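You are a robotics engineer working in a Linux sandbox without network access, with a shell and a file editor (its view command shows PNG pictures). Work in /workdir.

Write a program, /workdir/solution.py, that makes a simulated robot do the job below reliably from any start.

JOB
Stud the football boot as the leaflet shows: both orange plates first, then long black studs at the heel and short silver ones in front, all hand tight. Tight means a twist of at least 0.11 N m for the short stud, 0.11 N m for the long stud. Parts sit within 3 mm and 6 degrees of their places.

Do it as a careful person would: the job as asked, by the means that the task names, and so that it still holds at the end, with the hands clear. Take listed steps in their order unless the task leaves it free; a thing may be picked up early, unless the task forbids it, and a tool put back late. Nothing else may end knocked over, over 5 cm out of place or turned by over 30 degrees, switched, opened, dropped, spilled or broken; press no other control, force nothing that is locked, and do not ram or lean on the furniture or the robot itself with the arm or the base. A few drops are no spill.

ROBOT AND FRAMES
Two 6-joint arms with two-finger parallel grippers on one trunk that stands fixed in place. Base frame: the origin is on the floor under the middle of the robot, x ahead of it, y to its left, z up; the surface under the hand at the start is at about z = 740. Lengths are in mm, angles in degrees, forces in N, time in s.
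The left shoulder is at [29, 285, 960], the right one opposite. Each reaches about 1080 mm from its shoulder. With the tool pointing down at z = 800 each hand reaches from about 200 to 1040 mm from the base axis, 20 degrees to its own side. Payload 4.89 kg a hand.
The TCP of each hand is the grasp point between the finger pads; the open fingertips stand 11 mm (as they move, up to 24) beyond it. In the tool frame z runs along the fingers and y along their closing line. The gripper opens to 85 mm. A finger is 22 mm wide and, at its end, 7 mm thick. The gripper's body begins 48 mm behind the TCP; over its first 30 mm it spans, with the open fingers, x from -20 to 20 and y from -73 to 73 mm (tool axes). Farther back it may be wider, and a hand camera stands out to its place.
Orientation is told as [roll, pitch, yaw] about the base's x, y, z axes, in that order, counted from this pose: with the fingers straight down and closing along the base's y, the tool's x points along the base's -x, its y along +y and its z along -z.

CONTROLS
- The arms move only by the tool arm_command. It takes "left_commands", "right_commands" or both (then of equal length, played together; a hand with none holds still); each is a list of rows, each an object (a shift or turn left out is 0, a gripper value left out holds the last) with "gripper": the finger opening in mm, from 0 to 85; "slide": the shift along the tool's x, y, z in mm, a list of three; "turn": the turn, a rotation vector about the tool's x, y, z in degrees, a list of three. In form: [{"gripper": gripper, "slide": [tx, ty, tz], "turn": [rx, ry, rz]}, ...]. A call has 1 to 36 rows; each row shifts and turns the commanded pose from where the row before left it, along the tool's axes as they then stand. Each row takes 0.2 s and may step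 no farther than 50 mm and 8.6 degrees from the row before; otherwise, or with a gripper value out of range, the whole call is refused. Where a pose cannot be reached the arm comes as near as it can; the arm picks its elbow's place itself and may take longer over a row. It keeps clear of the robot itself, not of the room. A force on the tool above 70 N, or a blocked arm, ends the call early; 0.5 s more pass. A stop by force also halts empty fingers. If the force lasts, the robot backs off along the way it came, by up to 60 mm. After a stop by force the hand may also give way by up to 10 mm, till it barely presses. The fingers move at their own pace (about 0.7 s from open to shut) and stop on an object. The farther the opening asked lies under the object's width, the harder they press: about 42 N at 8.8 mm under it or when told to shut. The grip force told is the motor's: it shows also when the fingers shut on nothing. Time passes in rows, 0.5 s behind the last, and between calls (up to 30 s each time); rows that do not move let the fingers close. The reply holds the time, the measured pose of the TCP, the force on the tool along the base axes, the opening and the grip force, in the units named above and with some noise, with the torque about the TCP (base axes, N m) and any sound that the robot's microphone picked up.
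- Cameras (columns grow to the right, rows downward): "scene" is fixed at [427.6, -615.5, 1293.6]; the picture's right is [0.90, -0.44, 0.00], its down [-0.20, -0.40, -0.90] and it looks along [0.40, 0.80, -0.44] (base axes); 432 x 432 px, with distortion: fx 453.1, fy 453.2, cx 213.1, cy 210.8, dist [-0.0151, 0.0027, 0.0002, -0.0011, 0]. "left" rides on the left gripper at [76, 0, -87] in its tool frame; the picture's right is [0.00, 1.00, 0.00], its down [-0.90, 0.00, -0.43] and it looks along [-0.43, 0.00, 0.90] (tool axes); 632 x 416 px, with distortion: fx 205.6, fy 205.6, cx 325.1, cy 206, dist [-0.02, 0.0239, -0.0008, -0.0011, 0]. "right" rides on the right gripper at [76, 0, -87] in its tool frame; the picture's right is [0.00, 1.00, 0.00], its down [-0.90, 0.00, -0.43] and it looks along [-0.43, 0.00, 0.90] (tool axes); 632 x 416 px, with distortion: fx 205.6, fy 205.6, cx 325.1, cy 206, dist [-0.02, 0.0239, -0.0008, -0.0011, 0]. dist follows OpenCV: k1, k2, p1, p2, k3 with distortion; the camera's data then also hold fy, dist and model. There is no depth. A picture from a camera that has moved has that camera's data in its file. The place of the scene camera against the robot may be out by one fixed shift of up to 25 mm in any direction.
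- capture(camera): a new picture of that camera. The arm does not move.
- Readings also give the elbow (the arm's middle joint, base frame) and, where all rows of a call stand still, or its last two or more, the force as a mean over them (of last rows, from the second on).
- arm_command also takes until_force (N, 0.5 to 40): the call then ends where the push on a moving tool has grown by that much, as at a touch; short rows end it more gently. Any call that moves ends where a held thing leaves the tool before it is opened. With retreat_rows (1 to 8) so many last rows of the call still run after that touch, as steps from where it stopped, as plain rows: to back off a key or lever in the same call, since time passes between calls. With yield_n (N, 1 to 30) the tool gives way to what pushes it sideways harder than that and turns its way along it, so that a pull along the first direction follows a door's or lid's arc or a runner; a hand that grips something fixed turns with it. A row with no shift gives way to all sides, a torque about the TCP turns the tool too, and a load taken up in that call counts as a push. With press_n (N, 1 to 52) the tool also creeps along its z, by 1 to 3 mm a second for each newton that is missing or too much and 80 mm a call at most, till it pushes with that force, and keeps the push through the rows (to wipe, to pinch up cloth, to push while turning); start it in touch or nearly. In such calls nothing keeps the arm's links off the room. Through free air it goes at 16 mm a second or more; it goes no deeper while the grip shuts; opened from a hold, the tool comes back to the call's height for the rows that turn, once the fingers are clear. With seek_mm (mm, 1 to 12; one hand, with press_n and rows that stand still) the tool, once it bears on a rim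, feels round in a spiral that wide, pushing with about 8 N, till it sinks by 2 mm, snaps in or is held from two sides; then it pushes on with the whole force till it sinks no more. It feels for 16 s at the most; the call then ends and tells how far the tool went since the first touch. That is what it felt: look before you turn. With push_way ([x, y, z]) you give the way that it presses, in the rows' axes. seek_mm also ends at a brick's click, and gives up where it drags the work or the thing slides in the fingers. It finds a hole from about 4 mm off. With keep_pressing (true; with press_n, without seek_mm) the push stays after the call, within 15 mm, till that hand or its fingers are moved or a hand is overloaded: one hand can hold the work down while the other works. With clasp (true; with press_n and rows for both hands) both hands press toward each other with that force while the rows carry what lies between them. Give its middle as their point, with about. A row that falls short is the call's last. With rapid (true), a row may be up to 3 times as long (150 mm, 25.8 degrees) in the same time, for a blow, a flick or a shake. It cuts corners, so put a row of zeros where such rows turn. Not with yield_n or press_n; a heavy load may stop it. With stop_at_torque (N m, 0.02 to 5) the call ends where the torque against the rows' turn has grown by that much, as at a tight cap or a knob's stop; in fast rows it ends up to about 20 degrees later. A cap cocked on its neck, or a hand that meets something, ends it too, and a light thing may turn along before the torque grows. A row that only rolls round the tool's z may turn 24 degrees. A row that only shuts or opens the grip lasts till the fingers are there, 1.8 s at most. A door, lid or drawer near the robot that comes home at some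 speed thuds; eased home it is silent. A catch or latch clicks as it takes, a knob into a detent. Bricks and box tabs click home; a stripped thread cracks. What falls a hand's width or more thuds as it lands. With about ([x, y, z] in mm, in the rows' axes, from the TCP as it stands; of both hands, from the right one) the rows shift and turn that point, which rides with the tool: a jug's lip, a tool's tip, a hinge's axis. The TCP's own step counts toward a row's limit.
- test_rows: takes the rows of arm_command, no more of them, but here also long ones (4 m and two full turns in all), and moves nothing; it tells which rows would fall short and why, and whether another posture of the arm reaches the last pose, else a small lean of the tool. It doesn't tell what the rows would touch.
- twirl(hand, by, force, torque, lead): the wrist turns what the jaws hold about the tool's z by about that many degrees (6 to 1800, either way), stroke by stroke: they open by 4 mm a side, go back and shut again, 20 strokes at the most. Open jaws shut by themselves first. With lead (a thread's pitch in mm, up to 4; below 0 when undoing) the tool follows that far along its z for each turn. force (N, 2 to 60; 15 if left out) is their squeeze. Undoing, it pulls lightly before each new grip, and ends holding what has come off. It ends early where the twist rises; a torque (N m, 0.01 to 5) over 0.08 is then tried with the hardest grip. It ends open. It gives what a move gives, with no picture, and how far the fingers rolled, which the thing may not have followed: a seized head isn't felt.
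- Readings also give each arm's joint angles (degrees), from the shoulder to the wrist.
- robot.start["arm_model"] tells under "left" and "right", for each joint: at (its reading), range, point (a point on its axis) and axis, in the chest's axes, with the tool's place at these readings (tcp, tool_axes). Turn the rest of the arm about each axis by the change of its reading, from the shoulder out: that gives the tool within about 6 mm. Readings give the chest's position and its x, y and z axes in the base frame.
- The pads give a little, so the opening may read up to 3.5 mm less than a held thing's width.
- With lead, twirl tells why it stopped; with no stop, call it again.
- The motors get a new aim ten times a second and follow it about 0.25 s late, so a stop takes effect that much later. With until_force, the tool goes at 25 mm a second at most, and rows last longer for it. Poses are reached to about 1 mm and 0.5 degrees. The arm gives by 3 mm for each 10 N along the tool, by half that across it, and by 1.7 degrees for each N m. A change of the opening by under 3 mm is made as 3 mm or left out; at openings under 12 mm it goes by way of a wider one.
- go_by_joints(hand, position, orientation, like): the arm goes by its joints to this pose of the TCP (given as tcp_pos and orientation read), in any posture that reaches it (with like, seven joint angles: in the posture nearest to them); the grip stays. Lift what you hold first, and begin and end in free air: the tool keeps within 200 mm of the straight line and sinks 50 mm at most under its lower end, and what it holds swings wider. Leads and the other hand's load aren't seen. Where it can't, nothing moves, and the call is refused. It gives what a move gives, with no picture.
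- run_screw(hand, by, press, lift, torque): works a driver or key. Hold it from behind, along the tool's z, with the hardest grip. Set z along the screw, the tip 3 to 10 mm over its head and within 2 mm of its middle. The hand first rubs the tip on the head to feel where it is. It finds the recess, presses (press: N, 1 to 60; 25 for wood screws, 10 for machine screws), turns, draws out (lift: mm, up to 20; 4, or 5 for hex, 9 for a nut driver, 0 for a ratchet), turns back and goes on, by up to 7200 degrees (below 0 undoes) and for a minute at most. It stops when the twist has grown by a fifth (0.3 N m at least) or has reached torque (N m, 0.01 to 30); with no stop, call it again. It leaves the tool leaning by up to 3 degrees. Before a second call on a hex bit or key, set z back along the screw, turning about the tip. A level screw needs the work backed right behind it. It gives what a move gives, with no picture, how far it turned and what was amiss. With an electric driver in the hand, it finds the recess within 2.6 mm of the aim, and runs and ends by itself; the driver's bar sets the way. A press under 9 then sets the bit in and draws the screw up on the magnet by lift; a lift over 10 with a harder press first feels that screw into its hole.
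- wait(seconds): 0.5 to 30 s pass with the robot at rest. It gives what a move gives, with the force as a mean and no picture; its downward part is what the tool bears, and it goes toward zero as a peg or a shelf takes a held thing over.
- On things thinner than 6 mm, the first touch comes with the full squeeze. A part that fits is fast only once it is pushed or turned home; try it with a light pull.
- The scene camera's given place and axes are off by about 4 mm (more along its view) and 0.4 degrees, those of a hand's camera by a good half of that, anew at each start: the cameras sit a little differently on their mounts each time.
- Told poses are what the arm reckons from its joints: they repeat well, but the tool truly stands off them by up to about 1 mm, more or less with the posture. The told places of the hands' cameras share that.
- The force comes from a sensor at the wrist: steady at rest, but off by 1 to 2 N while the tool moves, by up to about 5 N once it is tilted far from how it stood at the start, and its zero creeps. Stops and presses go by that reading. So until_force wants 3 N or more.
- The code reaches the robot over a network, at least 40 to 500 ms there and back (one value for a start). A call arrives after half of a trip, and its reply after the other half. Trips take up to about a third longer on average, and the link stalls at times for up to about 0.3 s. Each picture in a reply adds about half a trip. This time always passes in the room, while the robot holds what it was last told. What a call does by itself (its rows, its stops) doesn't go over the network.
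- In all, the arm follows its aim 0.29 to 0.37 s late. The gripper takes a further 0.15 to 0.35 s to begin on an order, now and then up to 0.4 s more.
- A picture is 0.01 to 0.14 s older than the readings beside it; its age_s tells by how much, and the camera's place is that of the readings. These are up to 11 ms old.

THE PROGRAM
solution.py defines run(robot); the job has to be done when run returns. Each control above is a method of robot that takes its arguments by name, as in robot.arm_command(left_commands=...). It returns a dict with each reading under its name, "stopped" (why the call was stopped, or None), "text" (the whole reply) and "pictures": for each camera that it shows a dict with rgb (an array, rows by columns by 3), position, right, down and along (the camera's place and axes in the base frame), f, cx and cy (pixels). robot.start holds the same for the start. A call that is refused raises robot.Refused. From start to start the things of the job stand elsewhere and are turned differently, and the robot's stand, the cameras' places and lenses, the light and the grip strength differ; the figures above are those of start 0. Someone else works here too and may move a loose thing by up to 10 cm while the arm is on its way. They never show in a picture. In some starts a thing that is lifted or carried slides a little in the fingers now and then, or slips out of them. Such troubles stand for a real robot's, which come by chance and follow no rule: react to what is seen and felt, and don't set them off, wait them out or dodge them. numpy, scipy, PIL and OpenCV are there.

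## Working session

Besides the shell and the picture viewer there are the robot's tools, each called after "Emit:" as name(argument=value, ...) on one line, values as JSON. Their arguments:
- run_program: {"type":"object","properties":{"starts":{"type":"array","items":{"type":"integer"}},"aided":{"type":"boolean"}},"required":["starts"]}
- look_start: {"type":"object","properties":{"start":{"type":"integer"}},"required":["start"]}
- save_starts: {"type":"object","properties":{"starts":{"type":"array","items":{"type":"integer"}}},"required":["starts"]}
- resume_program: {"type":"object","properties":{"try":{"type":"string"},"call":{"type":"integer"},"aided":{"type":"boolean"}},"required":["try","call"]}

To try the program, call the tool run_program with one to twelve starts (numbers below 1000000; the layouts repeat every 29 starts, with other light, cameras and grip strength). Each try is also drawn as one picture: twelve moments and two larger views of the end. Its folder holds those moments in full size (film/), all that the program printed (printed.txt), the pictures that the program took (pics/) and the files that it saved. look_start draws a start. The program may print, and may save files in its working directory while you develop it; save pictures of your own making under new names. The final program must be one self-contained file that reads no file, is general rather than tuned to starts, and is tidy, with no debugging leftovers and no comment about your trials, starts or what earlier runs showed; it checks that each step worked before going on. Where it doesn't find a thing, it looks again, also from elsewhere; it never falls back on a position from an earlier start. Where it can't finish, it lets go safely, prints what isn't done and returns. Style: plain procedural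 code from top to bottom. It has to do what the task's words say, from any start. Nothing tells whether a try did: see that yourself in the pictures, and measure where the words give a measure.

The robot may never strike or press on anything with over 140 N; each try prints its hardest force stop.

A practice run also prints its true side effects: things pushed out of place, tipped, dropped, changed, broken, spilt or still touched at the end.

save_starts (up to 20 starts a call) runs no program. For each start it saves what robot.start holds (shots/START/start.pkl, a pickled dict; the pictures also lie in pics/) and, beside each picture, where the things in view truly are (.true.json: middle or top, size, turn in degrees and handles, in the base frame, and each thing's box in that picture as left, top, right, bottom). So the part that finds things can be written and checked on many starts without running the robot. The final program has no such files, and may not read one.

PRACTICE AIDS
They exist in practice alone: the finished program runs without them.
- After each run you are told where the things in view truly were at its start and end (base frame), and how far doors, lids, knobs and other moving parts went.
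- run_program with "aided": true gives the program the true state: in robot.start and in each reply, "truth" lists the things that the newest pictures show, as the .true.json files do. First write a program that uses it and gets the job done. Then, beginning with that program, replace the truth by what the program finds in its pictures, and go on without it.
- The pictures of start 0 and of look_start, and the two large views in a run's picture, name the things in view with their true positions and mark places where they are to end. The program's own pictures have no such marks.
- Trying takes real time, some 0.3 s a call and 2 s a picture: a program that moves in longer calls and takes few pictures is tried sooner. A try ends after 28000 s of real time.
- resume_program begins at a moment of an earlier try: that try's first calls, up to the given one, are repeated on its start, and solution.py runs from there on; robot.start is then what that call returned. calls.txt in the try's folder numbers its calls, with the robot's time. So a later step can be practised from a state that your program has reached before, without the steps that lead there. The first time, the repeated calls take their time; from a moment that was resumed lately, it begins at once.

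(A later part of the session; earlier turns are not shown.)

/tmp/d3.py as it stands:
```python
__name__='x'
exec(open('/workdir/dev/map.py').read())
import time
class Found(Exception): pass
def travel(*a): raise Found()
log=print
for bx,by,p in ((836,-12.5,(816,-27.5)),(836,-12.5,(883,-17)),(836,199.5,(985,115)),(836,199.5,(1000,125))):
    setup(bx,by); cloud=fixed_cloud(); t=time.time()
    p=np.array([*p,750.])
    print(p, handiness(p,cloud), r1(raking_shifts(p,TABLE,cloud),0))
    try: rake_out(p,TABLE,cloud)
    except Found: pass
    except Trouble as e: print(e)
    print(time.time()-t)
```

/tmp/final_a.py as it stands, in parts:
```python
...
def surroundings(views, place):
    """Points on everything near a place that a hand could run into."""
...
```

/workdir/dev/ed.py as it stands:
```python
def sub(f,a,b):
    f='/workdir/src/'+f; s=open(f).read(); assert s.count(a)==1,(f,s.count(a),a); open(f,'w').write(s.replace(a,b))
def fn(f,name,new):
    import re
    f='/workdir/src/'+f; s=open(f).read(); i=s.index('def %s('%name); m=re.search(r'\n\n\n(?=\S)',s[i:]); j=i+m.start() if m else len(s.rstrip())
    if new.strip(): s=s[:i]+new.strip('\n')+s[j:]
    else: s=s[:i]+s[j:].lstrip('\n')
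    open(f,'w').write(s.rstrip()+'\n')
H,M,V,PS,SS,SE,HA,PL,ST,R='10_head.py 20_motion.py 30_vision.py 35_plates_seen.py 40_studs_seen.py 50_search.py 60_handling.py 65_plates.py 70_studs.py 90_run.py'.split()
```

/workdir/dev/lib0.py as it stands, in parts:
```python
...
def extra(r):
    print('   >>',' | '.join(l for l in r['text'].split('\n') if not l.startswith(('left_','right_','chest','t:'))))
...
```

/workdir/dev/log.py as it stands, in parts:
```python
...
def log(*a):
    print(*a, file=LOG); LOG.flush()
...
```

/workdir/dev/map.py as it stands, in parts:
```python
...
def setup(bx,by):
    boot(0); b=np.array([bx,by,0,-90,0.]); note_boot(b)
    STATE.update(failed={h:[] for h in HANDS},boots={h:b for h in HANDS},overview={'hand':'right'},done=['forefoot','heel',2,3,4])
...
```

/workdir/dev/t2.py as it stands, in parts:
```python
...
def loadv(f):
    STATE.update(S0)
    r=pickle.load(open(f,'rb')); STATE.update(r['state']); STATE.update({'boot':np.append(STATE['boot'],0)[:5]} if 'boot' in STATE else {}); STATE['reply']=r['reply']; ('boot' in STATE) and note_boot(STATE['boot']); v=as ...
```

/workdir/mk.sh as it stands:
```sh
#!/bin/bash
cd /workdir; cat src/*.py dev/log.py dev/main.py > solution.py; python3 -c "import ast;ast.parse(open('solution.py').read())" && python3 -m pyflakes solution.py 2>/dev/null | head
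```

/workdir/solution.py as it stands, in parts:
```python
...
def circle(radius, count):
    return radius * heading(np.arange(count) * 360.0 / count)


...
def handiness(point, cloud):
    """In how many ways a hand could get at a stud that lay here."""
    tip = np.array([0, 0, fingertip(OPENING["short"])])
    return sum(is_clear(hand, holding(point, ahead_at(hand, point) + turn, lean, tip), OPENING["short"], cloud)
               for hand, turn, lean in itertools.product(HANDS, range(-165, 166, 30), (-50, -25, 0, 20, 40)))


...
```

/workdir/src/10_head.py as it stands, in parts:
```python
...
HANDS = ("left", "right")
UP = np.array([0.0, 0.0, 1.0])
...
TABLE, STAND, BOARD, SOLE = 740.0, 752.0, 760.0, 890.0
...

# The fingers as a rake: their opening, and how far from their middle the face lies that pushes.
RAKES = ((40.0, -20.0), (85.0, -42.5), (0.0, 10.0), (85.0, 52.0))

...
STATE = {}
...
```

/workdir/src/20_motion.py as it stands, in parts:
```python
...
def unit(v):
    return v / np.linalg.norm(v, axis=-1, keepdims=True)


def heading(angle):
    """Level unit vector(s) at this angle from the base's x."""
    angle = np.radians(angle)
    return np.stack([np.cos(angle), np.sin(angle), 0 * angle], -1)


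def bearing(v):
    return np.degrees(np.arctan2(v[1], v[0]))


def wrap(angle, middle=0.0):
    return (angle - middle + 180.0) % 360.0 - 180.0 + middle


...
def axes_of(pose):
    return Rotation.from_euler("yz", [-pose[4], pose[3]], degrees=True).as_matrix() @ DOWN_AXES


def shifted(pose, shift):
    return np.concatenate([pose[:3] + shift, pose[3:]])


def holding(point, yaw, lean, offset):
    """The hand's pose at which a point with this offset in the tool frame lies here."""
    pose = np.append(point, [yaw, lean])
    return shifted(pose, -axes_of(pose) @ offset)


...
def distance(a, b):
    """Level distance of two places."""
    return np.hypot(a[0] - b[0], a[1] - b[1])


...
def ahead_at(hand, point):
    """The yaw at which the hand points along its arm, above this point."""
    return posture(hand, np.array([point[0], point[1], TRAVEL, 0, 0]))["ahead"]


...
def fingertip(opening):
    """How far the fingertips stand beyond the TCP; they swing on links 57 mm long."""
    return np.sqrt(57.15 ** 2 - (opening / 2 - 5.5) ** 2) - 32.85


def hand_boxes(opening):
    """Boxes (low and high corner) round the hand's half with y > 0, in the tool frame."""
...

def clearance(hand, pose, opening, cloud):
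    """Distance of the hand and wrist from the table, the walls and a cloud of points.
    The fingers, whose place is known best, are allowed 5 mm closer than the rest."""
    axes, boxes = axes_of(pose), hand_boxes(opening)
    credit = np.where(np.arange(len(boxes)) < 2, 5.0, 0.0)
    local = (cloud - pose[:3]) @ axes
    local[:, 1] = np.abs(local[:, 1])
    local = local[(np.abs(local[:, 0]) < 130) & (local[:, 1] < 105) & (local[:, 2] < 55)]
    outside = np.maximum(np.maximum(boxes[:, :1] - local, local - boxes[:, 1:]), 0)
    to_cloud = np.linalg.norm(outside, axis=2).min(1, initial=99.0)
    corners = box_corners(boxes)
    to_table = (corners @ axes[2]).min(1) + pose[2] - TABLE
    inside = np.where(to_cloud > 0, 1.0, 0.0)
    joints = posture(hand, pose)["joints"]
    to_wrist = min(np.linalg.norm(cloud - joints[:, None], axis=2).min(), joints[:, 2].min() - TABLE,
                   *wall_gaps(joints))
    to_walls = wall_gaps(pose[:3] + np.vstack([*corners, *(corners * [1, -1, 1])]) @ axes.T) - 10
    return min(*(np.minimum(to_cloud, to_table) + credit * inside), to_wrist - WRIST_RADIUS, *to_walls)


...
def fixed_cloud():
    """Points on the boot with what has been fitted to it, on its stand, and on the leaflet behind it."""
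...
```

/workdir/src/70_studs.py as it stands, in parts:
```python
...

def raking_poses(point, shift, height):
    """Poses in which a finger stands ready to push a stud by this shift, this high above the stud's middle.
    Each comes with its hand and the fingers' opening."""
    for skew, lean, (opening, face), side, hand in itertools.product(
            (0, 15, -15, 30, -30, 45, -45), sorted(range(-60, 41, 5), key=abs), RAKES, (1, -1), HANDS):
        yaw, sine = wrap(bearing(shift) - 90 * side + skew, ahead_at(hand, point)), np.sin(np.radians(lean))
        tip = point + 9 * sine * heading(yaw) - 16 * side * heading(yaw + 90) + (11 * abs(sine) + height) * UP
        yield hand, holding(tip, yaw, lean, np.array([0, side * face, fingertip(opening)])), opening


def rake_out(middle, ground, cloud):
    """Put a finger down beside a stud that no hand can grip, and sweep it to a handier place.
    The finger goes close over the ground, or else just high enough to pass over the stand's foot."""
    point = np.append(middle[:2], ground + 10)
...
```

Emit:
resume_program(try="042_start179", call=424)

```text
start 179: the program ran to its end; ended at 1389 s after 167 calls; force stops 0; side effects: none; picture: runs/044_start179/film.png
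truly, at the start (base frame, mm): forefoot plate middle [737.0, 297.0, 768.0], turned -67.0 degrees; heel plate middle [831.0, 338.0, 762.0], turned -67.0 degrees; short stud middle [722.0, -188.0, 765.0], turned -127.0 degrees; short stud middle [663.0, -268.0, 765.0], turned -127.0 degrees; short stud middle [896.0, -131.0, 750.0], turned -5.0 degrees; short stud middle [736.0, -260.0, 765.0], turned -127.0 degrees; long stud middle [692.0, -228.0, 768.0], turned -127.0 degrees; long stud middle [706.0, -300.0, 768.0], turned -127.0 degrees; stud holder middle [714.0, -244.0, 750.0], turned -127.0 degrees; plate rest middle [778.0, 315.0, 750.0], turned -67.0 degrees
truly, at the end (base frame, mm): forefoot plate middle [836.0, -13.0, 898.0], turned -90.0 degrees; heel plate middle [839.0, 132.0, 893.0], turned -90.0 degrees; short stud middle [811.0, -41.0, 900.0], turned -167.0 degrees; short stud middle [857.0, -41.0, 900.0], turned 3.0 degrees; short stud middle [810.0, 17.0, 900.0], turned -106.0 degrees; short stud middle [864.0, 17.0, 900.0], turned -161.0 degrees; long stud middle [692.0, -228.0, 768.0], turned -127.0 degrees; long stud middle [706.0, -300.0, 768.0], turned -127.0 degrees; boot leaflet middle [1116.0, 35.0, 873.0], turned -90.0 degrees; stud holder middle [714.0, -244.0, 750.0], turned -127.0 degrees; plate rest middle [781.0, 307.0, 750.0], turned -65.0 degrees
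The short stud in socket 6 bears 0.21 N m.
dev limit
```

```bash
cd /workdir && cat > dev/brief.sh <<'E'
#!/bin/bash
grep -v "^#.* n[0-9]*  \[" runs/$1/log.txt | grep -v "capture\|spots\|12.0}.*g [0-9. ]*$" | cut -c1-${2:-200} | head -${3:-70}
E
chmod +x dev/brief.sh; dev/brief.sh 044_start179
```

```text
   stud short [813.5, -25.5, 750.0] [817.6, -27.5, 745.1, 21.0, 27.0] [(27, 36.7), (149, 35.1), (98, 31.9), (180, 31.3), (114, 29.8), (0, 29.6), (149, 22.1), (27, 19.6), (114, 18.6), (98, 18.5), (0, 1
   rake right [747.3, -29.7, 756.9, -90.0, -60.0] [31.8, -31.8, 0.0] 85.0 -8
#21 t988.1 r n14 {'until_force': 4.0} [746.5, -30.2, 756.3] [0.0, 59.9, -89.6] F [-0.8, -0.7, -0.9] T [0.18, -0.08, -0.09] g 85.3 0.0 
#22 t993.5 r n23 {'until_force': 8.0} [779.0, -62.3, 756.5] [0.0, 59.9, -89.6] F [-1.1, -0.2, -0.6] T [0.1, -0.08, -0.14] g 85.3 0.1 
   stud short [816.7, -28.7, 750.0] [820.1, -27.4, 744.6, 63.0, 27.0] [(27, 38.8), (180, 36.3), (149, 35.5), (114, 33.8), (98, 31.6), (0, 28.8), (149, 25.1), (27, 23.9), (114, 23.2), (98, 23.2), (180,
   rake right [750.4, -31.7, 768.4, -90.0, -60.0] [31.8, -31.8, 0.0] 85.0 3.5
#41 t1071.0 r n15 {'until_force': 4.0} [749.8, -32.4, 766.9] [0.0, 59.8, -89.6] F [-1.1, -0.9, -1.3] T [0.23, -0.08, -0.12] g 85.3 0.1 
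#42 t1076.4 r n23 {'until_force': 8.0} [782.5, -64.6, 767.5] [0.0, 59.8, -89.7] F [-1.3, -0.4, -1.2] T [0.19, -0.09, -0.16] g 85.3 0.0 
   stud short [767.0, 234.0, 768.0] [759.2, 255.6, 746.7, 123.0, 114.0] [(114, 19.1), (149, 16.2), (98, 15.4), (27, 14.7), (0, 13.2), (180, 12.7), (98, 13.4), (114, 13.2), (27, 12.0), (0, 9.7), (180, 
   stud short [816.8, -28.7, 750.0] [820.5, -28.1, 745.2, 54.0, 27.0] [(27, 38.2), (180, 33.9), (98, 33.8), (149, 33.2), (114, 32.6), (0, 27.4), (27, 27.4), (149, 25.4), (114, 24.6), (180, 23.3), (98,
   plan 211.2 False left [804.0, -43.9, 763.3, -136.8, -60.0] [820.8, -28.1, 744.7, -136.8, -26.9] [-4.6, 0.0, 29.3] 0.0
    >> left hand out of reach, approached as far as the arm can: row 20 (row 20: the arm would meet the robot's body; short by 10.0 mm and 2.0 degrees)
   refit short [0.1, -0.4, 0.0, 0.0, 0.0] 37.6 False
#74 t1185.5 l n8 {'until_force': 4.0} [804.4, -44.5, 763.6] [0.6, 59.9, -136.3] F [1.1, -0.2, 1.6] T [-0.2, 0.25, 0.19] g 32.5 0.1 
#80 t1202.9 l n13 {'until_force': 4.0} [663.8, 34.3, 772.5] [-0.2, 32.8, -51.5] F [-0.4, -0.2, 3.3] T [-0.21, -0.17, 0.0] g 16.5 40.8 STOP stopped in row 11 (left hand): the force on the tool changed 
   stud short [657.2, 46.9, 750.0] [656.0, 44.8, 745.2, 216.0, 27.0] [(27, 37.6), (149, 36.0), (0, 32.4), (180, 31.4), (114, 30.3), (98, 29.6), (27, 20.1), (0, 14.9), (98, 14.3), (114, 14.0), (149, 10
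   plan 10.6 True right [664.1, 51.3, 768.3, 39.0, -24.0] [655.9, 44.7, 744.7, 39.0, -27.0] [0.1, 0.0, 25.9] 249.9
   refit short [0.8, 0.0, 0.0, 0.0, 0.0] 40.1 False
#103 t1258.9 r n8 {'until_force': 4.0} [664.9, 50.7, 768.4] [0.2, 23.9, 39.1] F [0.1, 0.3, 1.0] T [-0.01, 0.0, 0.01] g 32.5 0.0 
#110 t1273.6 r n16 {'until_force': 4.0} [856.1, -42.9, 924.9] [0.0, -3.1, 78.8] F [0.1, 0.1, 1.3] T [0.09, -0.02, 0.02] g 17.7 41.0 STOP stopped in row 16 (right hand): the force on the tool changed b
   touch [0.0, 0.0, -0.45]
   pull [-0.1, 2.8, -4.2] 0.1
   caught 93.71428571428572
#117 t1290.7 r n5 {'until_force': 5.0} [856.1, -41.2, 924.4] [0.1, -0.2, -179.5] F [-0.3, -0.3, 0.4] T [0.05, -0.02, 0.01] g 26.4 0.1 
#119 t1295.4 r n12 {'stop_at_torque': np.float64(0.2)} [856.6, -41.0, 923.7] [-0.1, -0.2, -100.5] F [-1.8, -0.2, 0.6] T [0.13, -0.05, 0.01] g 17.7 41.0 
   turned 374.9 False
#123 t1303.8 r n5 {'until_force': 5.0} [855.7, -41.4, 924.1] [-0.2, 0.1, -179.5] F [-0.3, -0.2, 0.6] T [0.03, -0.02, 0.0] g 23.5 0.1 
#125 t1308.5 r n12 {'stop_at_torque': np.float64(0.2)} [856.4, -41.5, 923.6] [0.1, 0.4, -100.7] F [4.0, 1.3, 0.2] T [0.02, -0.11, 0.02] g 17.7 41.1 
   turned 656.5 False
#130 t1318.0 r n5 {'until_force': 5.0} [856.4, -41.4, 923.9] [0.1, -0.1, -178.9] F [0.0, -0.3, 0.9] T [0.06, 0.01, 0.02] g 23.2 0.0 
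#132 t1322.5 r n12 {'stop_at_torque': np.float64(0.2)} [856.6, -40.5, 923.3] [0.1, 0.0, -99.8] F [3.1, 3.3, 0.6] T [0.06, -0.01, 0.02] g 17.7 40.5 
   turned 937.1 False
#137 t1332.6 r n5 {'until_force': 5.0} [855.8, -41.6, 924.1] [0.3, -0.2, -179.6] F [0.2, -0.1, 0.3] T [0.02, 0.05, 0.01] g 23.2 0.1 
#139 t1337.4 r n12 {'stop_at_torque': np.float64(0.2)} [856.5, -41.3, 923.3] [0.1, 0.0, -100.5] F [5.2, 1.8, 0.2] T [0.05, -0.03, 0.02] g 17.7 41.2 
   turned 1218.4 False
#144 t1347.5 r n5 {'until_force': 5.0} [855.8, -42.0, 924.0] [0.2, -0.2, -179.3] F [-0.2, -0.2, 0.5] T [0.02, -0.02, 0.01] g 23.2 0.1 
#146 t1352.3 r n12 {'stop_at_torque': np.float64(0.08)} [856.6, -41.3, 923.6] [0.0, -0.1, -100.1] F [2.8, 2.0, 0.0] T [0.03, 0.0, 0.0] g 17.1 40.9 
   turned 1499.4 False
#150 t1360.2 r n5 {'until_force': 5.0} [855.8, -41.4, 923.7] [0.2, -0.2, -179.4] F [-0.3, -0.1, 0.3] T [0.02, -0.01, 0.01] g 23.5 0.0 
#152 t1363.0 r n3 {'stop_at_torque': np.float64(0.08)} [856.0, -40.0, 924.6] [0.0, -0.2, 143.0] F [0.3, 0.3, 2.7] T [-0.04, 0.07, -0.04] g 17.1 39.9 STOP stopped in row 3 (right hand): the torque grew
   turned 1533.4 True
#158 t1376.3 r n9 {'until_force': 4.0} [855.5, -41.8, 934.0] [-0.2, 0.0, 48.0] F [0.0, -0.3, 0.9] T [0.05, 0.03, 0.0] g 0.0 33.1 STOP stopped in row 9 (right hand): the force on the tool changed by as
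#159 t1377.9 r n4 {'keep_pressing': True, 'press_n': 45.0, 'push_way': [0.0, 0.0, 1.0]} [855.2, -41.9, 933.9] [-0.7, -0.9, 48.1] F [-4.9, -2.2, 37.9] T [0.04, 0.11, -0.05] g 0.0 30.9 
#160 t1380.6 r n9 {'keep_pressing': True, 'press_n': 45.0, 'push_way': [0.0, 0.0, 1.0]} [855.3, -41.8, 933.8] [-0.1, -1.3, 24.7] F [-6.6, -3.8, 45.3] T [0.02, 0.11, 0.23] g 0.0 30.3 
#161 t1381.8 r n2 {'keep_pressing': True, 'press_n': 45.0, 'push_way': [0.0, 0.0, 1.0]} [855.4, -41.8, 933.8] [-0.2, -1.1, 19.7] F [-6.0, -3.3, 44.6] T [0.08, 0.13, 0.22] g 0.0 30.9 
#162 t1383.0 r n2 {'keep_pressing': True, 'press_n': 45.0, 'push_way': [0.0, 0.0, 1.0]} [855.4, -41.8, 933.8] [-0.1, -1.2, 14.7] F [-5.9, -2.8, 45.9] T [-0.03, 0.17, 0.19] g 0.0 30.4 
#163 t1384.2 r n2 {'keep_pressing': True, 'press_n': 45.0, 'push_way': [0.0, 0.0, 1.0]} [855.5, -42.0, 933.8] [0.3, -0.9, 9.5] F [-5.3, -3.0, 44.5] T [0.0, 0.1, 0.18] g 0.0 31.1 
#164 t1385.3 r n2 {'keep_pressing': True, 'press_n': 45.0, 'push_way': [0.0, 0.0, 1.0]} [855.5, -41.9, 933.8] [0.3, -1.0, 4.3] F [-6.4, -3.7, 45.9] T [0.03, 0.12, 0.21] g 0.0 30.9 
#165 t1386.5 r n2 {'keep_pressing': True, 'press_n': 45.0, 'push_way': [0.0, 0.0, 1.0]} [855.4, -41.9, 933.8] [0.4, -1.0, -0.8] F [-5.5, -3.4, 44.3] T [0.06, 0.14, 0.24] g 0.0 30.6 
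#166 t1387.7 r n2 {'keep_pressing': True, 'press_n': 45.0, 'push_way': [0.0, 0.0, 1.0]} [855.4, -41.9, 933.8] [0.7, -1.1, -6.3] F [-5.4, -3.7, 44.8] T [0.04, 0.15, 0.23] g 0.0 31.1 
   twists [-0.05, 0.23, 0.22, 0.19, 0.18, 0.21, 0.24, 0.23] 0.02 -0.03 proud -0.01 lean 0.0
   twist 0.214 1533.4
END
```

```bash
cd /workdir && python3 - <<'E'
exec(open('dev/ed.py').read())
sub(ST,'''        tip = point + 9 * sine * heading(yaw) - 16 * side * heading(yaw + 90) + (11 * abs(sine) + height) * UP
''','''        behind = point - 16 * unit(shift) / np.cos(np.radians(skew))
        tip = behind + 9 * sine * heading(yaw) + (11 * abs(sine) + height) * UP
''')
E
./mk.sh;OMP_NUM_THREADS=1 python3 /tmp/d3.py; ./mkh.sh 836 199.5 "['forefoot','heel',2,3,4]" 6 600; sed -n 322,338p runs/042_start186/calls.txt | tr '\n' ';'
```

```text
[816.  -27.5 750. ] 0 [[-42.0, -17.0, 0.0], [-32.0, -32.0, 0.0], [-45.0, 0.0, 0.0], [-17.0, -42.0, 0.0], [-0.0, -45.0, 0.0], [17.0, -42.0, 0.0], [32.0, -32.0, 0.0], [42.0, -17.0, 0.0]]
   rake left [766.8, 20.1, 756.9, -127.5, -60.0] [17.2, -41.6, 0.0] 85.0 -8
12.311909675598145
[883. -17. 750.] 0 [[32.0, -32.0, 0.0], [-42.0, -17.0, 0.0], [17.0, -42.0, 0.0], [-32.0, -32.0, 0.0], [-17.0, -42.0, 0.0], [-0.0, -45.0, 0.0], [42.0, -17.0, 0.0], [45.0, 0.0, 0.0], [-45.0, 0.0, 0.0]]
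neither hand can get at it
23.542234897613525
[985. 115. 750.] 1 [[-32.0, -32.0, 0.0], [-17.0, -42.0, 0.0], [-42.0, -17.0, 0.0], [-0.0, -45.0, 0.0], [-45.0, 0.0, 0.0], [-17.0, 42.0, 0.0], [-42.0, 17.0, 0.0]]
   rake left [976.4, 116.6, 778.0, 142.5, -15.0] [-17.2, -41.6, 0.0] 40.0 3.5
5.416661262512207
[1000.  125.  750.] 0 [[-32.0, -32.0, 0.0], [-42.0, -17.0, 0.0], [-17.0, -42.0, 0.0], [-32.0, 32.0, 0.0], [-17.0, 42.0, 0.0], [-45.0, 0.0, 0.0], [-42.0, 17.0, 0.0]]
neither hand can get at it
6.9213480949401855
322 822.6 s arm_command;323 824.3 s arm_command;324 827.2 s arm_command;325 829.1 s arm_command;326 829.5 s capture;327 837.2 s arm_command;328 839.1 s arm_command;329 840.6 s arm_command;330 841.0 s capture;331 847.6 s arm_command;332 849.5 s arm_command;333 852.2 s arm_command;334 854.6 s arm_command;335 855.0 s capture;336 862.6 s arm_command;337 864.9 s arm_command;338 865.4 s capture;
```

Emit:
resume_program(try="042_start186", call=338)

```text
start 186: the program ran to its end; ended at 1477 s after 216 calls; force stops 0; side effects: none; picture: runs/045_start186/film.png
truly, at the start (base frame, mm): forefoot plate middle [744.0, 488.0, 768.0], turned -89.0 degrees; heel plate middle [846.0, 491.0, 762.0], turned -89.0 degrees; short stud middle [853.0, -13.0, 765.0], turned -76.0 degrees; short stud middle [877.0, -110.0, 765.0], turned -76.0 degrees; short stud middle [907.0, 106.0, 750.0], turned 16.0 degrees; short stud middle [917.0, -48.0, 765.0], turned -76.0 degrees; long stud middle [865.0, -61.0, 768.0], turned -76.0 degrees; long stud middle [929.0, -97.0, 768.0], turned -76.0 degrees
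truly, at the end (base frame, mm): forefoot plate middle [836.0, 199.0, 898.0], turned -90.0 degrees; heel plate middle [838.0, 344.0, 893.0], turned -90.0 degrees; short stud middle [864.0, 229.0, 900.0], turned -116.0 degrees; short stud middle [810.0, 229.0, 900.0], turned -107.0 degrees; short stud middle [857.0, 171.0, 902.0], turned -131.0 degrees; short stud middle [811.0, 171.0, 900.0], turned -113.0 degrees; long stud middle [865.0, -61.0, 768.0], turned -76.0 degrees; long stud middle [929.0, -97.0, 768.0], turned -76.0 degrees; boot leaflet middle [1116.0, 247.0, 873.0], turned -90.0 degrees; stud holder middle [891.0, -55.0, 750.0], turned -76.0 degrees; plate rest middle [788.0, 490.0, 750.0], turned -89.0 degrees
The short stud for socket 6: stopped in row 32 (right hand): the held thing left the tool; the commanded pose is now the measured one.
The short stud for socket 6: stopped in row 6 (left hand): the held thing left the tool; the commanded pose is now the measured one.
The short stud for socket 6: stopped in row 7 (right hand): the held thing left the tool; the commanded pose is now the measured one.
dev limit
```

```bash
cd /workdir && dev/brief.sh 045_start186 200 45
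```

```text
   stud short [992.4, 113.1, 750.0] [987.0, 121.0, 751.7, 123.0, 98.0] [(98, 37.9), (114, 37.0), (27, 35.7), (149, 33.5), (180, 32.3), (0, 29.2), (98, 25.9), (149, 23.7), (27, 22.9), (114, 21.4), (180
   plan 299.1 False left [979.1, 124.6, 767.7, 150.0, -12.0] [986.9, 120.1, 750.0, 150.0, 99.0] [5.1, -0.0, 19.2] 0.0
   refit short [-0.6, 0.2, 0.0, 0.0, 0.0] 36.3 False
#24 t936.2 l n8 {'until_force': 4.0} [978.9, 125.1, 767.9] [0.0, 11.9, 150.1] F [1.0, 0.1, 0.6] T [-0.01, 0.16, -0.02] g 31.6 0.0 
#30 t957.0 l n13 {'until_force': 4.0} [664.8, 256.2, 766.9] [0.3, 13.0, -2.8] F [0.7, 1.0, 1.0] T [-0.16, 0.1, 0.04] g 19.6 31.7 STOP stopped in row 12 (left hand): the force on the tool changed by as
   stud short [648.3, 259.0, 750.0] [654.8, 257.6, 751.1, 342.0, 114.0] [(114, 35.9), (149, 31.4), (98, 29.9), (27, 29.4), (0, 23.6), (180, 23.4), (98, 12.7), (27, 11.4), (149, 9.5), (114, 8.9), (0, 7
   plan 178.8 False right [640.1, 262.1, 767.3, -18.0, 40.0] [654.8, 257.3, 751.8, -18.0, 114.0] [-1.9, 0.0, 21.8] 0.0
   refit short [-0.5, 0.3, 0.0, 0.0, 0.0] 29.3 False
#53 t1022.8 r n9 {'until_force': 4.0} [640.5, 262.3, 767.0] [0.3, -40.2, -18.2] F [0.7, -0.4, 2.0] T [0.03, 0.26, 0.09] g 32.4 0.0 
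    >> heard: thud
TROUBLE The short stud for socket 6 stopped in row 32 (right hand): the held thing left the tool; the commanded pose is now the measured one
   stud short [661.0, 187.7, 750.0] [660.2, 187.2, 755.2, 300.0, 149.0] [(149, 44.1), (0, 36.7), (27, 36.3), (180, 34.9), (98, 30.1), (114, 29.5), (27, 29.7), (0, 26.0), (98, 22.8), (114, 20.8), (149,
   plan 245.7 False right [654.6, 196.9, 770.0, 120.0, -32.0] [660.2, 187.2, 755.4, 120.0, -149.0] [1.8, -0.0, 18.3] 0.0
   refit short [0.0, -0.2, 0.0, 0.0, 0.0] 47.2 False
#79 t1089.2 r n8 {'until_force': 4.0} [654.0, 196.8, 769.8] [0.1, 32.0, 120.1] F [-0.1, 1.0, 0.7] T [-0.12, 0.02, 0.02] g 32.0 0.0 
#85 t1107.0 r n13 {'until_force': 4.0} [657.9, 251.9, 767.6] [0.0, -19.0, 130.0] F [0.2, -0.8, 0.4] T [0.19, 0.02, -0.05] g 18.8 32.3 STOP stopped in row 12 (right hand): the force on the tool changed
   stud short [648.3, 257.5, 750.0] [654.8, 253.7, 751.1, 315.0, 98.0] [(98, 35.3), (114, 31.2), (149, 29.9), (27, 28.4), (180, 27.7), (0, 25.9), (98, 14.0), (27, 13.9), (114, 13.1), (149, 12.1), (0, 
   plan 137.6 False left [644.8, 263.7, 768.0, 135.0, -32.0] [654.3, 254.2, 749.9, 135.0, -98.0] [1.8, 0.0, 22.5] 0.0
   refit short [1.5, -0.5, 0.0, 0.0, 0.0] 40.1 False
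#107 t1170.8 l n8 {'until_force': 4.0} [646.3, 262.8, 767.8] [0.1, 32.0, 135.1] F [0.7, 1.3, 0.3] T [-0.15, 0.14, -0.14] g 32.0 0.0 
    >> heard: thud
TROUBLE The short stud for socket 6 stopped in row 6 (left hand): the held thing left the tool; the commanded pose is now the measured one
   stud short [676.9, 444.7, 750.0] [675.6, 443.7, 752.0, 186.0, 149.0] [(149, 36.9), (98, 36.9), (114, 33.8), (27, 33.2), (180, 27.9), (0, 27.8), (98, 18.4), (0, 17.4), (114, 16.0), (27, 15.2), (149,
   plan 264.5 False left [674.9, 442.8, 774.1, -0.3, -16.0] [675.3, 442.8, 755.4, -0.3, -149.2] [-5.5, -0.0, 17.8] 0.0
   refit short [0.8, 1.5, 0.0, 0.0, 0.0] 29.8 False
#137 t1260.7 l n8 {'until_force': 4.0} [675.5, 444.5, 774.1] [0.1, 16.0, -0.1] F [0.8, 0.9, 0.6] T [-0.11, 0.11, 0.04] g 32.0 0.0 
#143 t1279.5 l n13 {'until_force': 4.0} [656.1, 270.3, 767.3] [-0.1, -32.0, -92.5] F [1.5, 2.1, 1.7] T [-0.16, 0.23, -0.1] g 19.6 31.6 STOP stopped in row 9 (left hand): the force on the tool changed 
   stud short [648.3, 249.5, 750.0] [655.4, 250.2, 751.5, 0.0, 114.0] [(114, 35.5), (27, 32.6), (98, 32.1), (149, 32.1), (180, 29.0), (0, 26.5), (114, 16.9), (27, 15.8), (98, 13.6), (149, 8.1), (0, 8.
   plan 178.5 False right [639.9, 250.0, 767.3, 0.0, 40.0] [655.4, 250.0, 751.8, 0.0, 114.0] [-1.9, 0.0, 21.8] 0.0
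   refit short [-0.5, 0.0, 0.0, 0.0, 0.0] 24.3 False
#166 t1344.5 r n8 {'until_force': 4.0} [640.0, 250.0, 767.9] [-0.3, -40.1, 0.3] F [1.3, -1.0, 1.8] T [0.02, 0.31, 0.17] g 32.4 0.0 
TROUBLE The short stud for socket 6 stopped in row 7 (right hand): the held thing left the tool; the commanded pose is now the measured one
   stud short [649.9, 254.2, 750.0] [652.2, 259.8, 742.4, 54.0, 27.0] [(27, 35.8), (149, 31.7), (114, 31.0), (98, 30.9), (180, 27.9), (0, 25.4), (27, 19.7), (98, 17.5), (0, 16.8), (114, 14.1), (149, 1
   plan 13.3 True left [648.4, 253.5, 768.3, 54.0, 24.0] [652.4, 259.0, 744.7, 54.0, 27.0] [3.4, 0.0, 24.3] 132.8
   refit short [1.0, -1.2, 0.0, 0.0, 0.0] 41.8 False
#193 t1412.7 l n8 {'until_force': 4.0} [649.6, 252.3, 768.8] [0.1, -23.9, 53.8] F [0.6, -0.4, -0.2] T [0.01, 0.01, 0.01] g 32.4 0.0 
#199 t1428.2 l n16 {'until_force': 4.0} [861.6, 171.9, 923.4] [0.0, 3.0, -0.2] F [3.2, 2.2, 1.6] T [0.02, 0.03, 0.0] g 18.4 31.7 STOP stopped in row 15 (left hand): the force on the tool changed by as
   touch [0.0, 0.0, -0.64]
   pull [4.3, 5.7, -5.4] 0.1
   caught 93.71428571428572
#206 t1449.1 l n5 {'until_force': 5.0} [855.7, 170.5, 924.1] [-0.1, -0.2, 156.1] F [0.8, 0.4, 0.8] T [-0.08, 0.09, -0.01] g 26.8 0.0 
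#208 t1454.9 l n14 {'stop_at_torque': np.float64(0.2)} [856.3, 171.9, 923.8] [-0.1, 0.1, -172.3] F [3.2, 1.9, 0.5] T [0.01, 0.11, 0.02] g 18.0 31.9 
   turned 422.0 False
#212 t1464.6 l n5 {'until_force': 5.0} [856.0, 170.4, 924.0] [0.2, -0.2, 155.9] F [1.0, 0.3, 0.3] T [-0.05, 0.17, -0.02] g 23.6 0.1 
#214 t1470.2 l n14 {'stop_at_torque': np.float64(0.2)} [856.8, 171.9, 923.7] [-0.3, 0.0, -171.6] F [2.6, 4.8, 0.4] T [-0.07, 0.13, 0.0] g 18.0 32.0 
```

```bash
cd /workdir && awk '/^#(2[4-9]|5[3-9]|60|7[9]|8[0-5]|10[7-9]|11[0-2]|16[6-9]|17[0-2]) /' runs/045_start186/log.txt | cut -c1-190
```

```text
#24 t936.2 l n8 {'until_force': 4.0} [978.9, 125.1, 767.9] [0.0, 11.9, 150.1] F [1.0, 0.1, 0.6] T [-0.01, 0.16, -0.02] g 31.6 0.0 
#25 t937.9 l n1  [978.9, 125.1, 767.7] [0.0, 11.9, 150.1] F [0.9, 0.0, 0.6] T [0.01, 0.15, -0.02] g 19.6 32.6 
#26 t939.6 l n3  [978.8, 124.8, 777.6] [0.0, 11.9, 150.1] F [0.9, 0.4, -0.5] T [-0.08, 0.12, -0.05] g 19.6 31.7 
#27 t947.1 l n31  [671.4, 254.9, 974.7] [0.3, 13.1, -2.8] F [0.8, 0.5, 0.6] T [-0.07, 0.11, 0.0] g 19.6 31.7 
#28 t950.0 l n9  [670.9, 254.7, 834.4] [0.3, 13.0, -2.8] F [0.5, 0.5, 0.4] T [-0.11, 0.07, 0.02] g 19.6 31.9 
#29 t953.6 l n5 {'until_force': 12.0} [664.8, 256.0, 785.8] [0.3, 13.0, -2.8] F [0.2, 0.5, 0.9] T [-0.08, 0.02, 0.02] g 19.6 31.5 
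#53 t1022.8 r n9 {'until_force': 4.0} [640.5, 262.3, 767.0] [0.3, -40.2, -18.2] F [0.7, -0.4, 2.0] T [0.03, 0.26, 0.09] g 32.4 0.0 
#54 t1024.6 r n1  [640.4, 262.3, 766.9] [0.3, -40.2, -18.2] F [0.8, 0.1, 2.0] T [-0.02, 0.27, 0.05] g 18.8 31.5 
#55 t1026.3 r n3  [640.3, 262.4, 776.7] [0.3, -40.2, -18.2] F [0.9, -0.3, 1.3] T [0.0, 0.24, 0.06] g 18.8 31.6 
#56 t1033.7 r n36  [658.8, 217.3, 968.2] [0.1, 16.8, 133.4] F [-0.4, 0.4, -0.2] T [-0.11, -0.09, 0.03] g 0.0 23.8 STOP stopped in row 32 (right hand): the held thing left the tool; the comma
#57 t1035.0 r n1  [658.7, 217.3, 968.2] [0.0, 16.8, 133.4] F [-0.2, 0.4, -0.1] T [-0.1, -0.06, 0.03] g 0.0 23.9 
#58 t1036.3 r n1  [658.7, 217.3, 968.2] [0.0, 16.8, 133.4] F [-0.5, 0.4, -0.1] T [-0.1, -0.09, 0.03] g 0.0 24.2 
#59 t1038.2 r n1  [658.7, 217.3, 968.2] [0.0, 16.8, 133.4] F [-0.2, 0.2, -0.1] T [-0.07, -0.06, 0.03] g 32.0 0.0 
#60 t1042.2 r n14  [624.4, 241.6, 1000.3] [-0.1, 0.2, 40.6] F [0.1, -0.3, -0.5] T [0.03, -0.01, 0.01] g 32.0 0.1 
#79 t1089.2 r n8 {'until_force': 4.0} [654.0, 196.8, 769.8] [0.1, 32.0, 120.1] F [-0.1, 1.0, 0.7] T [-0.12, 0.02, 0.02] g 32.0 0.0 
#80 t1090.8 r n1  [654.0, 196.8, 769.8] [0.1, 32.0, 120.1] F [-0.1, 1.2, 0.6] T [-0.15, 0.0, 0.03] g 18.8 31.8 
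#81 t1092.6 r n3  [654.2, 196.8, 779.9] [0.1, 32.0, 120.1] F [0.1, 1.0, -0.2] T [-0.18, -0.01, 0.0] g 18.8 31.6 
#82 t1097.3 r n18  [655.2, 239.1, 975.3] [0.0, -19.0, 130.0] F [-0.6, -1.3, -0.6] T [0.22, -0.08, -0.08] g 18.8 31.2 
#83 t1100.2 r n9  [662.5, 245.0, 834.5] [0.0, -19.0, 130.0] F [-0.1, -0.8, -0.5] T [0.15, -0.01, -0.04] g 18.8 31.6 
#84 t1103.8 r n5 {'until_force': 12.0} [657.1, 252.2, 786.3] [0.0, -19.0, 130.0] F [0.3, -1.0, -0.7] T [0.17, 0.05, -0.04] g 18.8 31.8 
#85 t1107.0 r n13 {'until_force': 4.0} [657.9, 251.9, 767.6] [0.0, -19.0, 130.0] F [0.2, -0.8, 0.4] T [0.19, 0.02, -0.05] g 18.8 32.3 STOP stopped in row 12 (right hand): the force on the to
#107 t1170.8 l n8 {'until_force': 4.0} [646.3, 262.8, 767.8] [0.1, 32.0, 135.1] F [0.7, 1.3, 0.3] T [-0.15, 0.14, -0.14] g 32.0 0.0 
#108 t1172.5 l n1  [646.3, 262.8, 767.7] [0.1, 32.0, 135.1] F [0.8, 1.4, 0.6] T [-0.14, 0.17, -0.15] g 18.8 31.7 
#109 t1174.3 l n3  [646.4, 263.0, 777.7] [0.1, 32.0, 135.1] F [1.0, 0.8, -0.7] T [-0.12, 0.12, -0.14] g 18.8 32.0 
#110 t1182.7 l n36  [695.4, 239.5, 968.1] [0.0, -21.7, -59.2] F [0.6, 1.6, -0.3] T [-0.23, 0.13, -0.09] g 18.8 31.9 
#111 t1185.0 l n6  [706.4, 232.4, 969.0] [0.2, -32.3, -97.0] F [0.9, 2.4, 0.6] T [-0.22, 0.18, -0.05] g 18.8 31.9 
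#112 t1187.1 l n9  [706.7, 232.3, 884.4] [0.1, -32.4, -97.0] F [1.4, 2.0, 1.6] T [-0.1, 0.23, -0.07] g 0.0 24.6 STOP stopped in row 6 (left hand): the held thing left the tool; the commanded
#166 t1344.5 r n8 {'until_force': 4.0} [640.0, 250.0, 767.9] [-0.3, -40.1, 0.3] F [1.3, -1.0, 1.8] T [0.02, 0.31, 0.17] g 32.4 0.0 
#167 t1346.2 r n1  [640.0, 250.0, 768.0] [-0.3, -40.1, 0.3] F [1.2, -1.0, 2.4] T [0.02, 0.35, 0.17] g 18.8 32.0 
#168 t1347.9 r n3  [640.2, 249.5, 777.8] [-0.3, -40.1, 0.3] F [1.5, -1.1, 1.7] T [0.05, 0.33, 0.16] g 18.8 31.3 
#169 t1350.3 r n31  [622.1, 249.9, 883.1] [-0.3, -40.1, 0.3] F [1.4, -1.0, 1.6] T [0.03, 0.29, 0.15] g 0.0 23.2 STOP stopped in row 7 (right hand): the held thing left the tool; the commande
#170 t1351.6 r n1  [622.0, 249.8, 883.2] [-0.3, -40.1, 0.3] F [1.0, -0.8, 1.5] T [0.01, 0.25, 0.12] g 0.0 23.4 
#171 t1352.8 r n1  [622.0, 249.9, 883.3] [-0.3, -40.1, 0.3] F [1.4, -0.6, 1.3] T [0.0, 0.27, 0.12] g 0.0 23.8 
#172 t1354.8 r n1  [622.1, 249.8, 883.3] [-0.3, -40.1, 0.3] F [1.4, -0.8, 1.5] T [0.02, 0.29, 0.13] g 32.0 0.0 
```

```bash
cd /workdir && ./mkh.sh 836 -12.5 "['forefoot','heel',2,3,4]" 6 430 && cat >> solution.py <<'E'
plan_stud = lambda *a: None
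_rs = raking_shifts
def raking_shifts(point, ground, cloud):
    return _rs(point, ground, cloud) if handiness(point, cloud) < 12 else list(circle(45, 16)[[1, 15, 14, 2]])
E
```

```text
(no output)
```

Emit:
resume_program(try="042_start179", call=424)

```text
start 179: the program ran to its end; ended at 1351 s after 162 calls; force stops 0; side effects: none; picture: runs/046_start179/film.png
truly, at the start (base frame, mm): forefoot plate middle [737.0, 297.0, 768.0], turned -67.0 degrees; heel plate middle [831.0, 338.0, 762.0], turned -67.0 degrees; short stud middle [722.0, -188.0, 765.0], turned -127.0 degrees; short stud middle [663.0, -268.0, 765.0], turned -127.0 degrees; short stud middle [896.0, -131.0, 750.0], turned -5.0 degrees; short stud middle [736.0, -260.0, 765.0], turned -127.0 degrees; long stud middle [692.0, -228.0, 768.0], turned -127.0 degrees; long stud middle [706.0, -300.0, 768.0], turned -127.0 degrees; stud holder middle [714.0, -244.0, 750.0], turned -127.0 degrees; plate rest middle [778.0, 315.0, 750.0], turned -67.0 degrees
truly, at the end (base frame, mm): forefoot plate middle [836.0, -13.0, 898.0], turned -90.0 degrees; heel plate middle [839.0, 132.0, 893.0], turned -90.0 degrees; short stud middle [811.0, -41.0, 900.0], turned -167.0 degrees; short stud middle [811.0, -30.0, 749.0], turned -26.0 degrees; short stud middle [810.0, 17.0, 900.0], turned -106.0 degrees; short stud middle [864.0, 17.0, 900.0], turned -161.0 degrees; long stud middle [692.0, -228.0, 768.0], turned -127.0 degrees; long stud middle [706.0, -300.0, 768.0], turned -127.0 degrees; plate rest middle [781.0, 307.0, 750.0], turned -65.0 degrees; boot leaflet middle [1116.0, 35.0, 873.0], turned -90.0 degrees; stud holder middle [714.0, -244.0, 750.0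], turned -127.0 degrees
The short stud for socket 6: neither hand can get at it.
dev limit
```

```bash
cd /workdir && dev/brief.sh 046_start179 150 45
```

```text
   stud short [813.6, -25.5, 750.0] [818.5, -27.6, 744.6, 15.0, 27.0] [(27, 38.1), (149, 36.2), (98, 32.8), (180, 31.6), (114, 30.9), (0, 30.6), (149,
TROUBLE The short stud for socket 6 neither hand can get at it
   stud short [765.5, 224.9, 768.0] [755.9, 250.0, 755.5, 138.0, 114.0] [(114, 15.5), (27, 15.0), (98, 14.8), (149, 14.5), (180, 12.6), (0, 10.9), (11
   stud short [819.5, 113.9, 898.0] [818.8, 124.7, 898.1, 102.0, 98.0] [(98, 15.3), (114, 11.7), (149, 10.0), (27, 8.3), (0, 7.5), (180, 7.1)] 2
   stud short [692.7, -320.8, 750.0] [706.2, -301.0, 765.1, 90.0, 27.0] [(114, 13.9), (98, 7.4), (149, 6.7), (27, 5.4), (180, 5.4), (0, 5.2), (27, 25.
   stud short [816.5, -27.0, 898.0] [810.6, -40.1, 895.3, 0.0, 0.0] [(0, 43.1), (149, 40.7), (27, 35.0), (180, 34.6), (114, 34.5), (98, 33.8)] 2
   stud short [690.5, -315.0, 768.0] [705.9, -300.7, 762.1, 48.0, 149.0] [(149, 15.3), (114, 14.0), (98, 12.1), (27, 7.6), (180, 7.5), (0, 7.0), (114,
   stud short [780.5, 81.0, 898.0] [771.6, 75.8, 887.3, 300.0, 27.0] [(27, 3.8), (114, 3.2), (149, 0.4), (98, 0.3), (0, 0.1), (180, -3.0)] 2
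   stud short [676.2, 313.0, 750.0] [673.6, 318.9, 748.3, 120.0, 98.0] [(98, 12.3), (114, 11.4), (149, 10.4), (0, 9.0), (27, 8.6), (180, 7.2), (98, 6.
   stud short [714.6, -162.1, 750.0] [720.0, -164.2, 744.0, 207.0, 27.0] [(27, 11.0), (180, 11.0), (98, 10.4), (149, 10.2), (0, 10.1), (114, 9.9), (27
   stud short [538.7, -92.3, 750.0] [530.7, -96.5, 743.2, 174.0, 98.0] [(98, 4.2), (114, 3.5), (27, 0.3), (0, -0.9), (149, -2.2), (180, -3.9), (149, -
   stud short [683.0, -214.5, 768.0] [692.7, -228.9, 767.2, 249.0, 149.0] [(114, 9.0), (98, 8.8), (27, 6.5), (149, 5.7), (0, 5.3), (180, 2.9), (149, 3
   stud short [677.0, -225.0, 768.0] [690.1, -225.5, 778.8, 42.0, 149.0] [(98, 10.6), (114, 9.7), (149, 8.1), (27, 7.3), (0, 4.6), (180, 4.3), (149, 2
END
```

```bash
cd /workdir && python3 - <<'E'
exec(open('dev/ed.py').read())
sub(M,'''def clearance(hand, pose, opening, cloud):''','''def box_gaps(axes, place, boxes, cloud):
    """How far each of the hand's boxes is from each point of a cloud that lies near the hand."""
    local = (cloud - place) @ axes
    local[:, 1] = np.abs(local[:, 1])
    local = local[(np.abs(local[:, 0]) < 130) & (local[:, 1] < 105) & (local[:, 2] < 55)]
    return np.linalg.norm(np.maximum(np.maximum(boxes[:, :1] - local, local - boxes[:, 1:]), 0), axis=2)


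def clearance(hand, pose, opening, cloud):''')
sub(M,'''    local = (cloud - pose[:3]) @ axes
    local[:, 1] = np.abs(local[:, 1])
    local = local[(np.abs(local[:, 0]) < 130) & (local[:, 1] < 105) & (local[:, 2] < 55)]
    outside = np.maximum(np.maximum(boxes[:, :1] - local, local - boxes[:, 1:]), 0)
    to_cloud = np.linalg.norm(outside, axis=2).min(1, initial=99.0)
''','''    to_cloud = box_gaps(axes, pose[:3], boxes, cloud).min(1, initial=99.0)
''')
fn(ST,'raking_poses','''def raking_poses(point, shift, height):
    """Poses in which a finger stands just behind a stud to push it by this shift, with its end this high above
    the stud's middle. Each comes with its hand and the opening. Only shut fingers are thick enough to push edgewise."""
    run_ups = np.outer(np.arange(8, 30, 2), unit(shift))
    for skew, lean, (opening, finger), side, hand in itertools.product(
            sorted(range(-75, 91, 15), key=abs), sorted(range(-60, 41, 5), key=abs), RAKES, (1, -1), HANDS):
        if abs(skew) <= 45 or not opening:
            yaw, sine = wrap(bearing(shift) - 90 * side + skew, ahead_at(hand, point)), np.sin(np.radians(lean))
            tip = point + 9 * sine * heading(yaw) + (11 * abs(sine) + height) * UP
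            pose = holding(tip, yaw, lean, np.array([0, side * finger, fingertip(opening)]))
            free = box_gaps(axes_of(pose), pose[:3], hand_boxes(opening), point + run_ups).min(0) > 11
            if free.any():
                yield hand, shifted(pose, -run_ups[free.argmax()]), opening''')
sub(H,'''# The fingers as a rake: their opening, and how far from their middle the face lies that pushes.
RAKES = ((40.0, -20.0), (85.0, -42.5), (0.0, 10.0), (85.0, 52.0))''','''# The fingers as a rake: their opening, and how far ahead of their middle the finger is that pushes.
RAKES = ((40.0, -23.5), (85.0, -46.0), (0.0, 0.0), (85.0, 46.0))''')
E
./mk.sh; cat > /tmp/d4.py <<'E'
__name__='x'
exec(open('/workdir/dev/map.py').read())
import time,glob
class Found(Exception): pass
def travel(*a): raise Found()
log=print
fs=sorted(glob.glob('/workdir/runs/046_start179/v_*.pkl'))[2:5]; print(fs)
vs=[loadv(f) for f in fs]
setup(836,-12.5); STATE['studs']=[]
p=np.array([815.2,-28.5,750.]); cloud=surroundings(vs,p); extra=cloud[len(fixed_cloud()):]
print(len(extra), extra[distance(extra.T,p)<100][::5])
for c in (cloud,fixed_cloud()):
    t=time.time(); STATE['failed']={h:[] for h in HANDS}
    try: rake_out(p,TABLE,c)
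    except Found: pass
    except Trouble as e: print(e)
    print(time.time()-t)
E
OMP_NUM_THREADS=1 python3 /tmp/d4.py & OMP_NUM_THREADS=1 python3 /tmp/d3.py > /tmp/o3; wait; cat /tmp/o3
```

```text
['/workdir/runs/046_start179/v_008.pkl', '/workdir/runs/046_start179/v_013.pkl', '/workdir/runs/046_start179/v_016.pkl']
0 []
   rake left [802.6, -11.9, 775.0, -165.0, -60.0] [-0.0, -45.0, 0.0] 0.0 3.5
28.547552824020386
   rake left [802.6, -11.9, 775.0, -165.0, -60.0] [-0.0, -45.0, 0.0] 0.0 3.5
28.68038010597229
[816.  -27.5 750. ] 0 [[-42.0, -17.0, 0.0], [-32.0, -32.0, 0.0], [-45.0, 0.0, 0.0], [-17.0, -42.0, 0.0], [-0.0, -45.0, 0.0], [17.0, -42.0, 0.0], [32.0, -32.0, 0.0], [42.0, -17.0, 0.0]]
   rake left [782.4, 18.0, 768.4, -135.0, -60.0] [-0.0, -45.0, 0.0] 85.0 3.5
31.588665008544922
[883. -17. 750.] 0 [[32.0, -32.0, 0.0], [-42.0, -17.0, 0.0], [17.0, -42.0, 0.0], [-32.0, -32.0, 0.0], [-17.0, -42.0, 0.0], [-0.0, -45.0, 0.0], [42.0, -17.0, 0.0], [45.0, 0.0, 0.0], [-45.0, 0.0, 0.0]]
   rake right [919.1, -8.6, 768.4, -90.0, -60.0] [31.8, -31.8, 0.0] 85.0 3.5
19.43581199645996
[985. 115. 750.] 1 [[-32.0, -32.0, 0.0], [-17.0, -42.0, 0.0], [-42.0, -17.0, 0.0], [-0.0, -45.0, 0.0], [-45.0, 0.0, 0.0], [-17.0, 42.0, 0.0], [-42.0, 17.0, 0.0]]
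   rake left [973.3, 111.4, 778.0, 142.5, -15.0] [-17.2, -41.6, 0.0] 40.0 3.5
7.930874824523926
[1000.  125.  750.] 0 [[-32.0, -32.0, 0.0], [-42.0, -17.0, 0.0], [-17.0, -42.0, 0.0], [-32.0, 32.0, 0.0], [-17.0, 42.0, 0.0], [-45.0, 0.0, 0.0], [-42.0, 17.0, 0.0]]
neither hand can get at it
10.60263967514038
```

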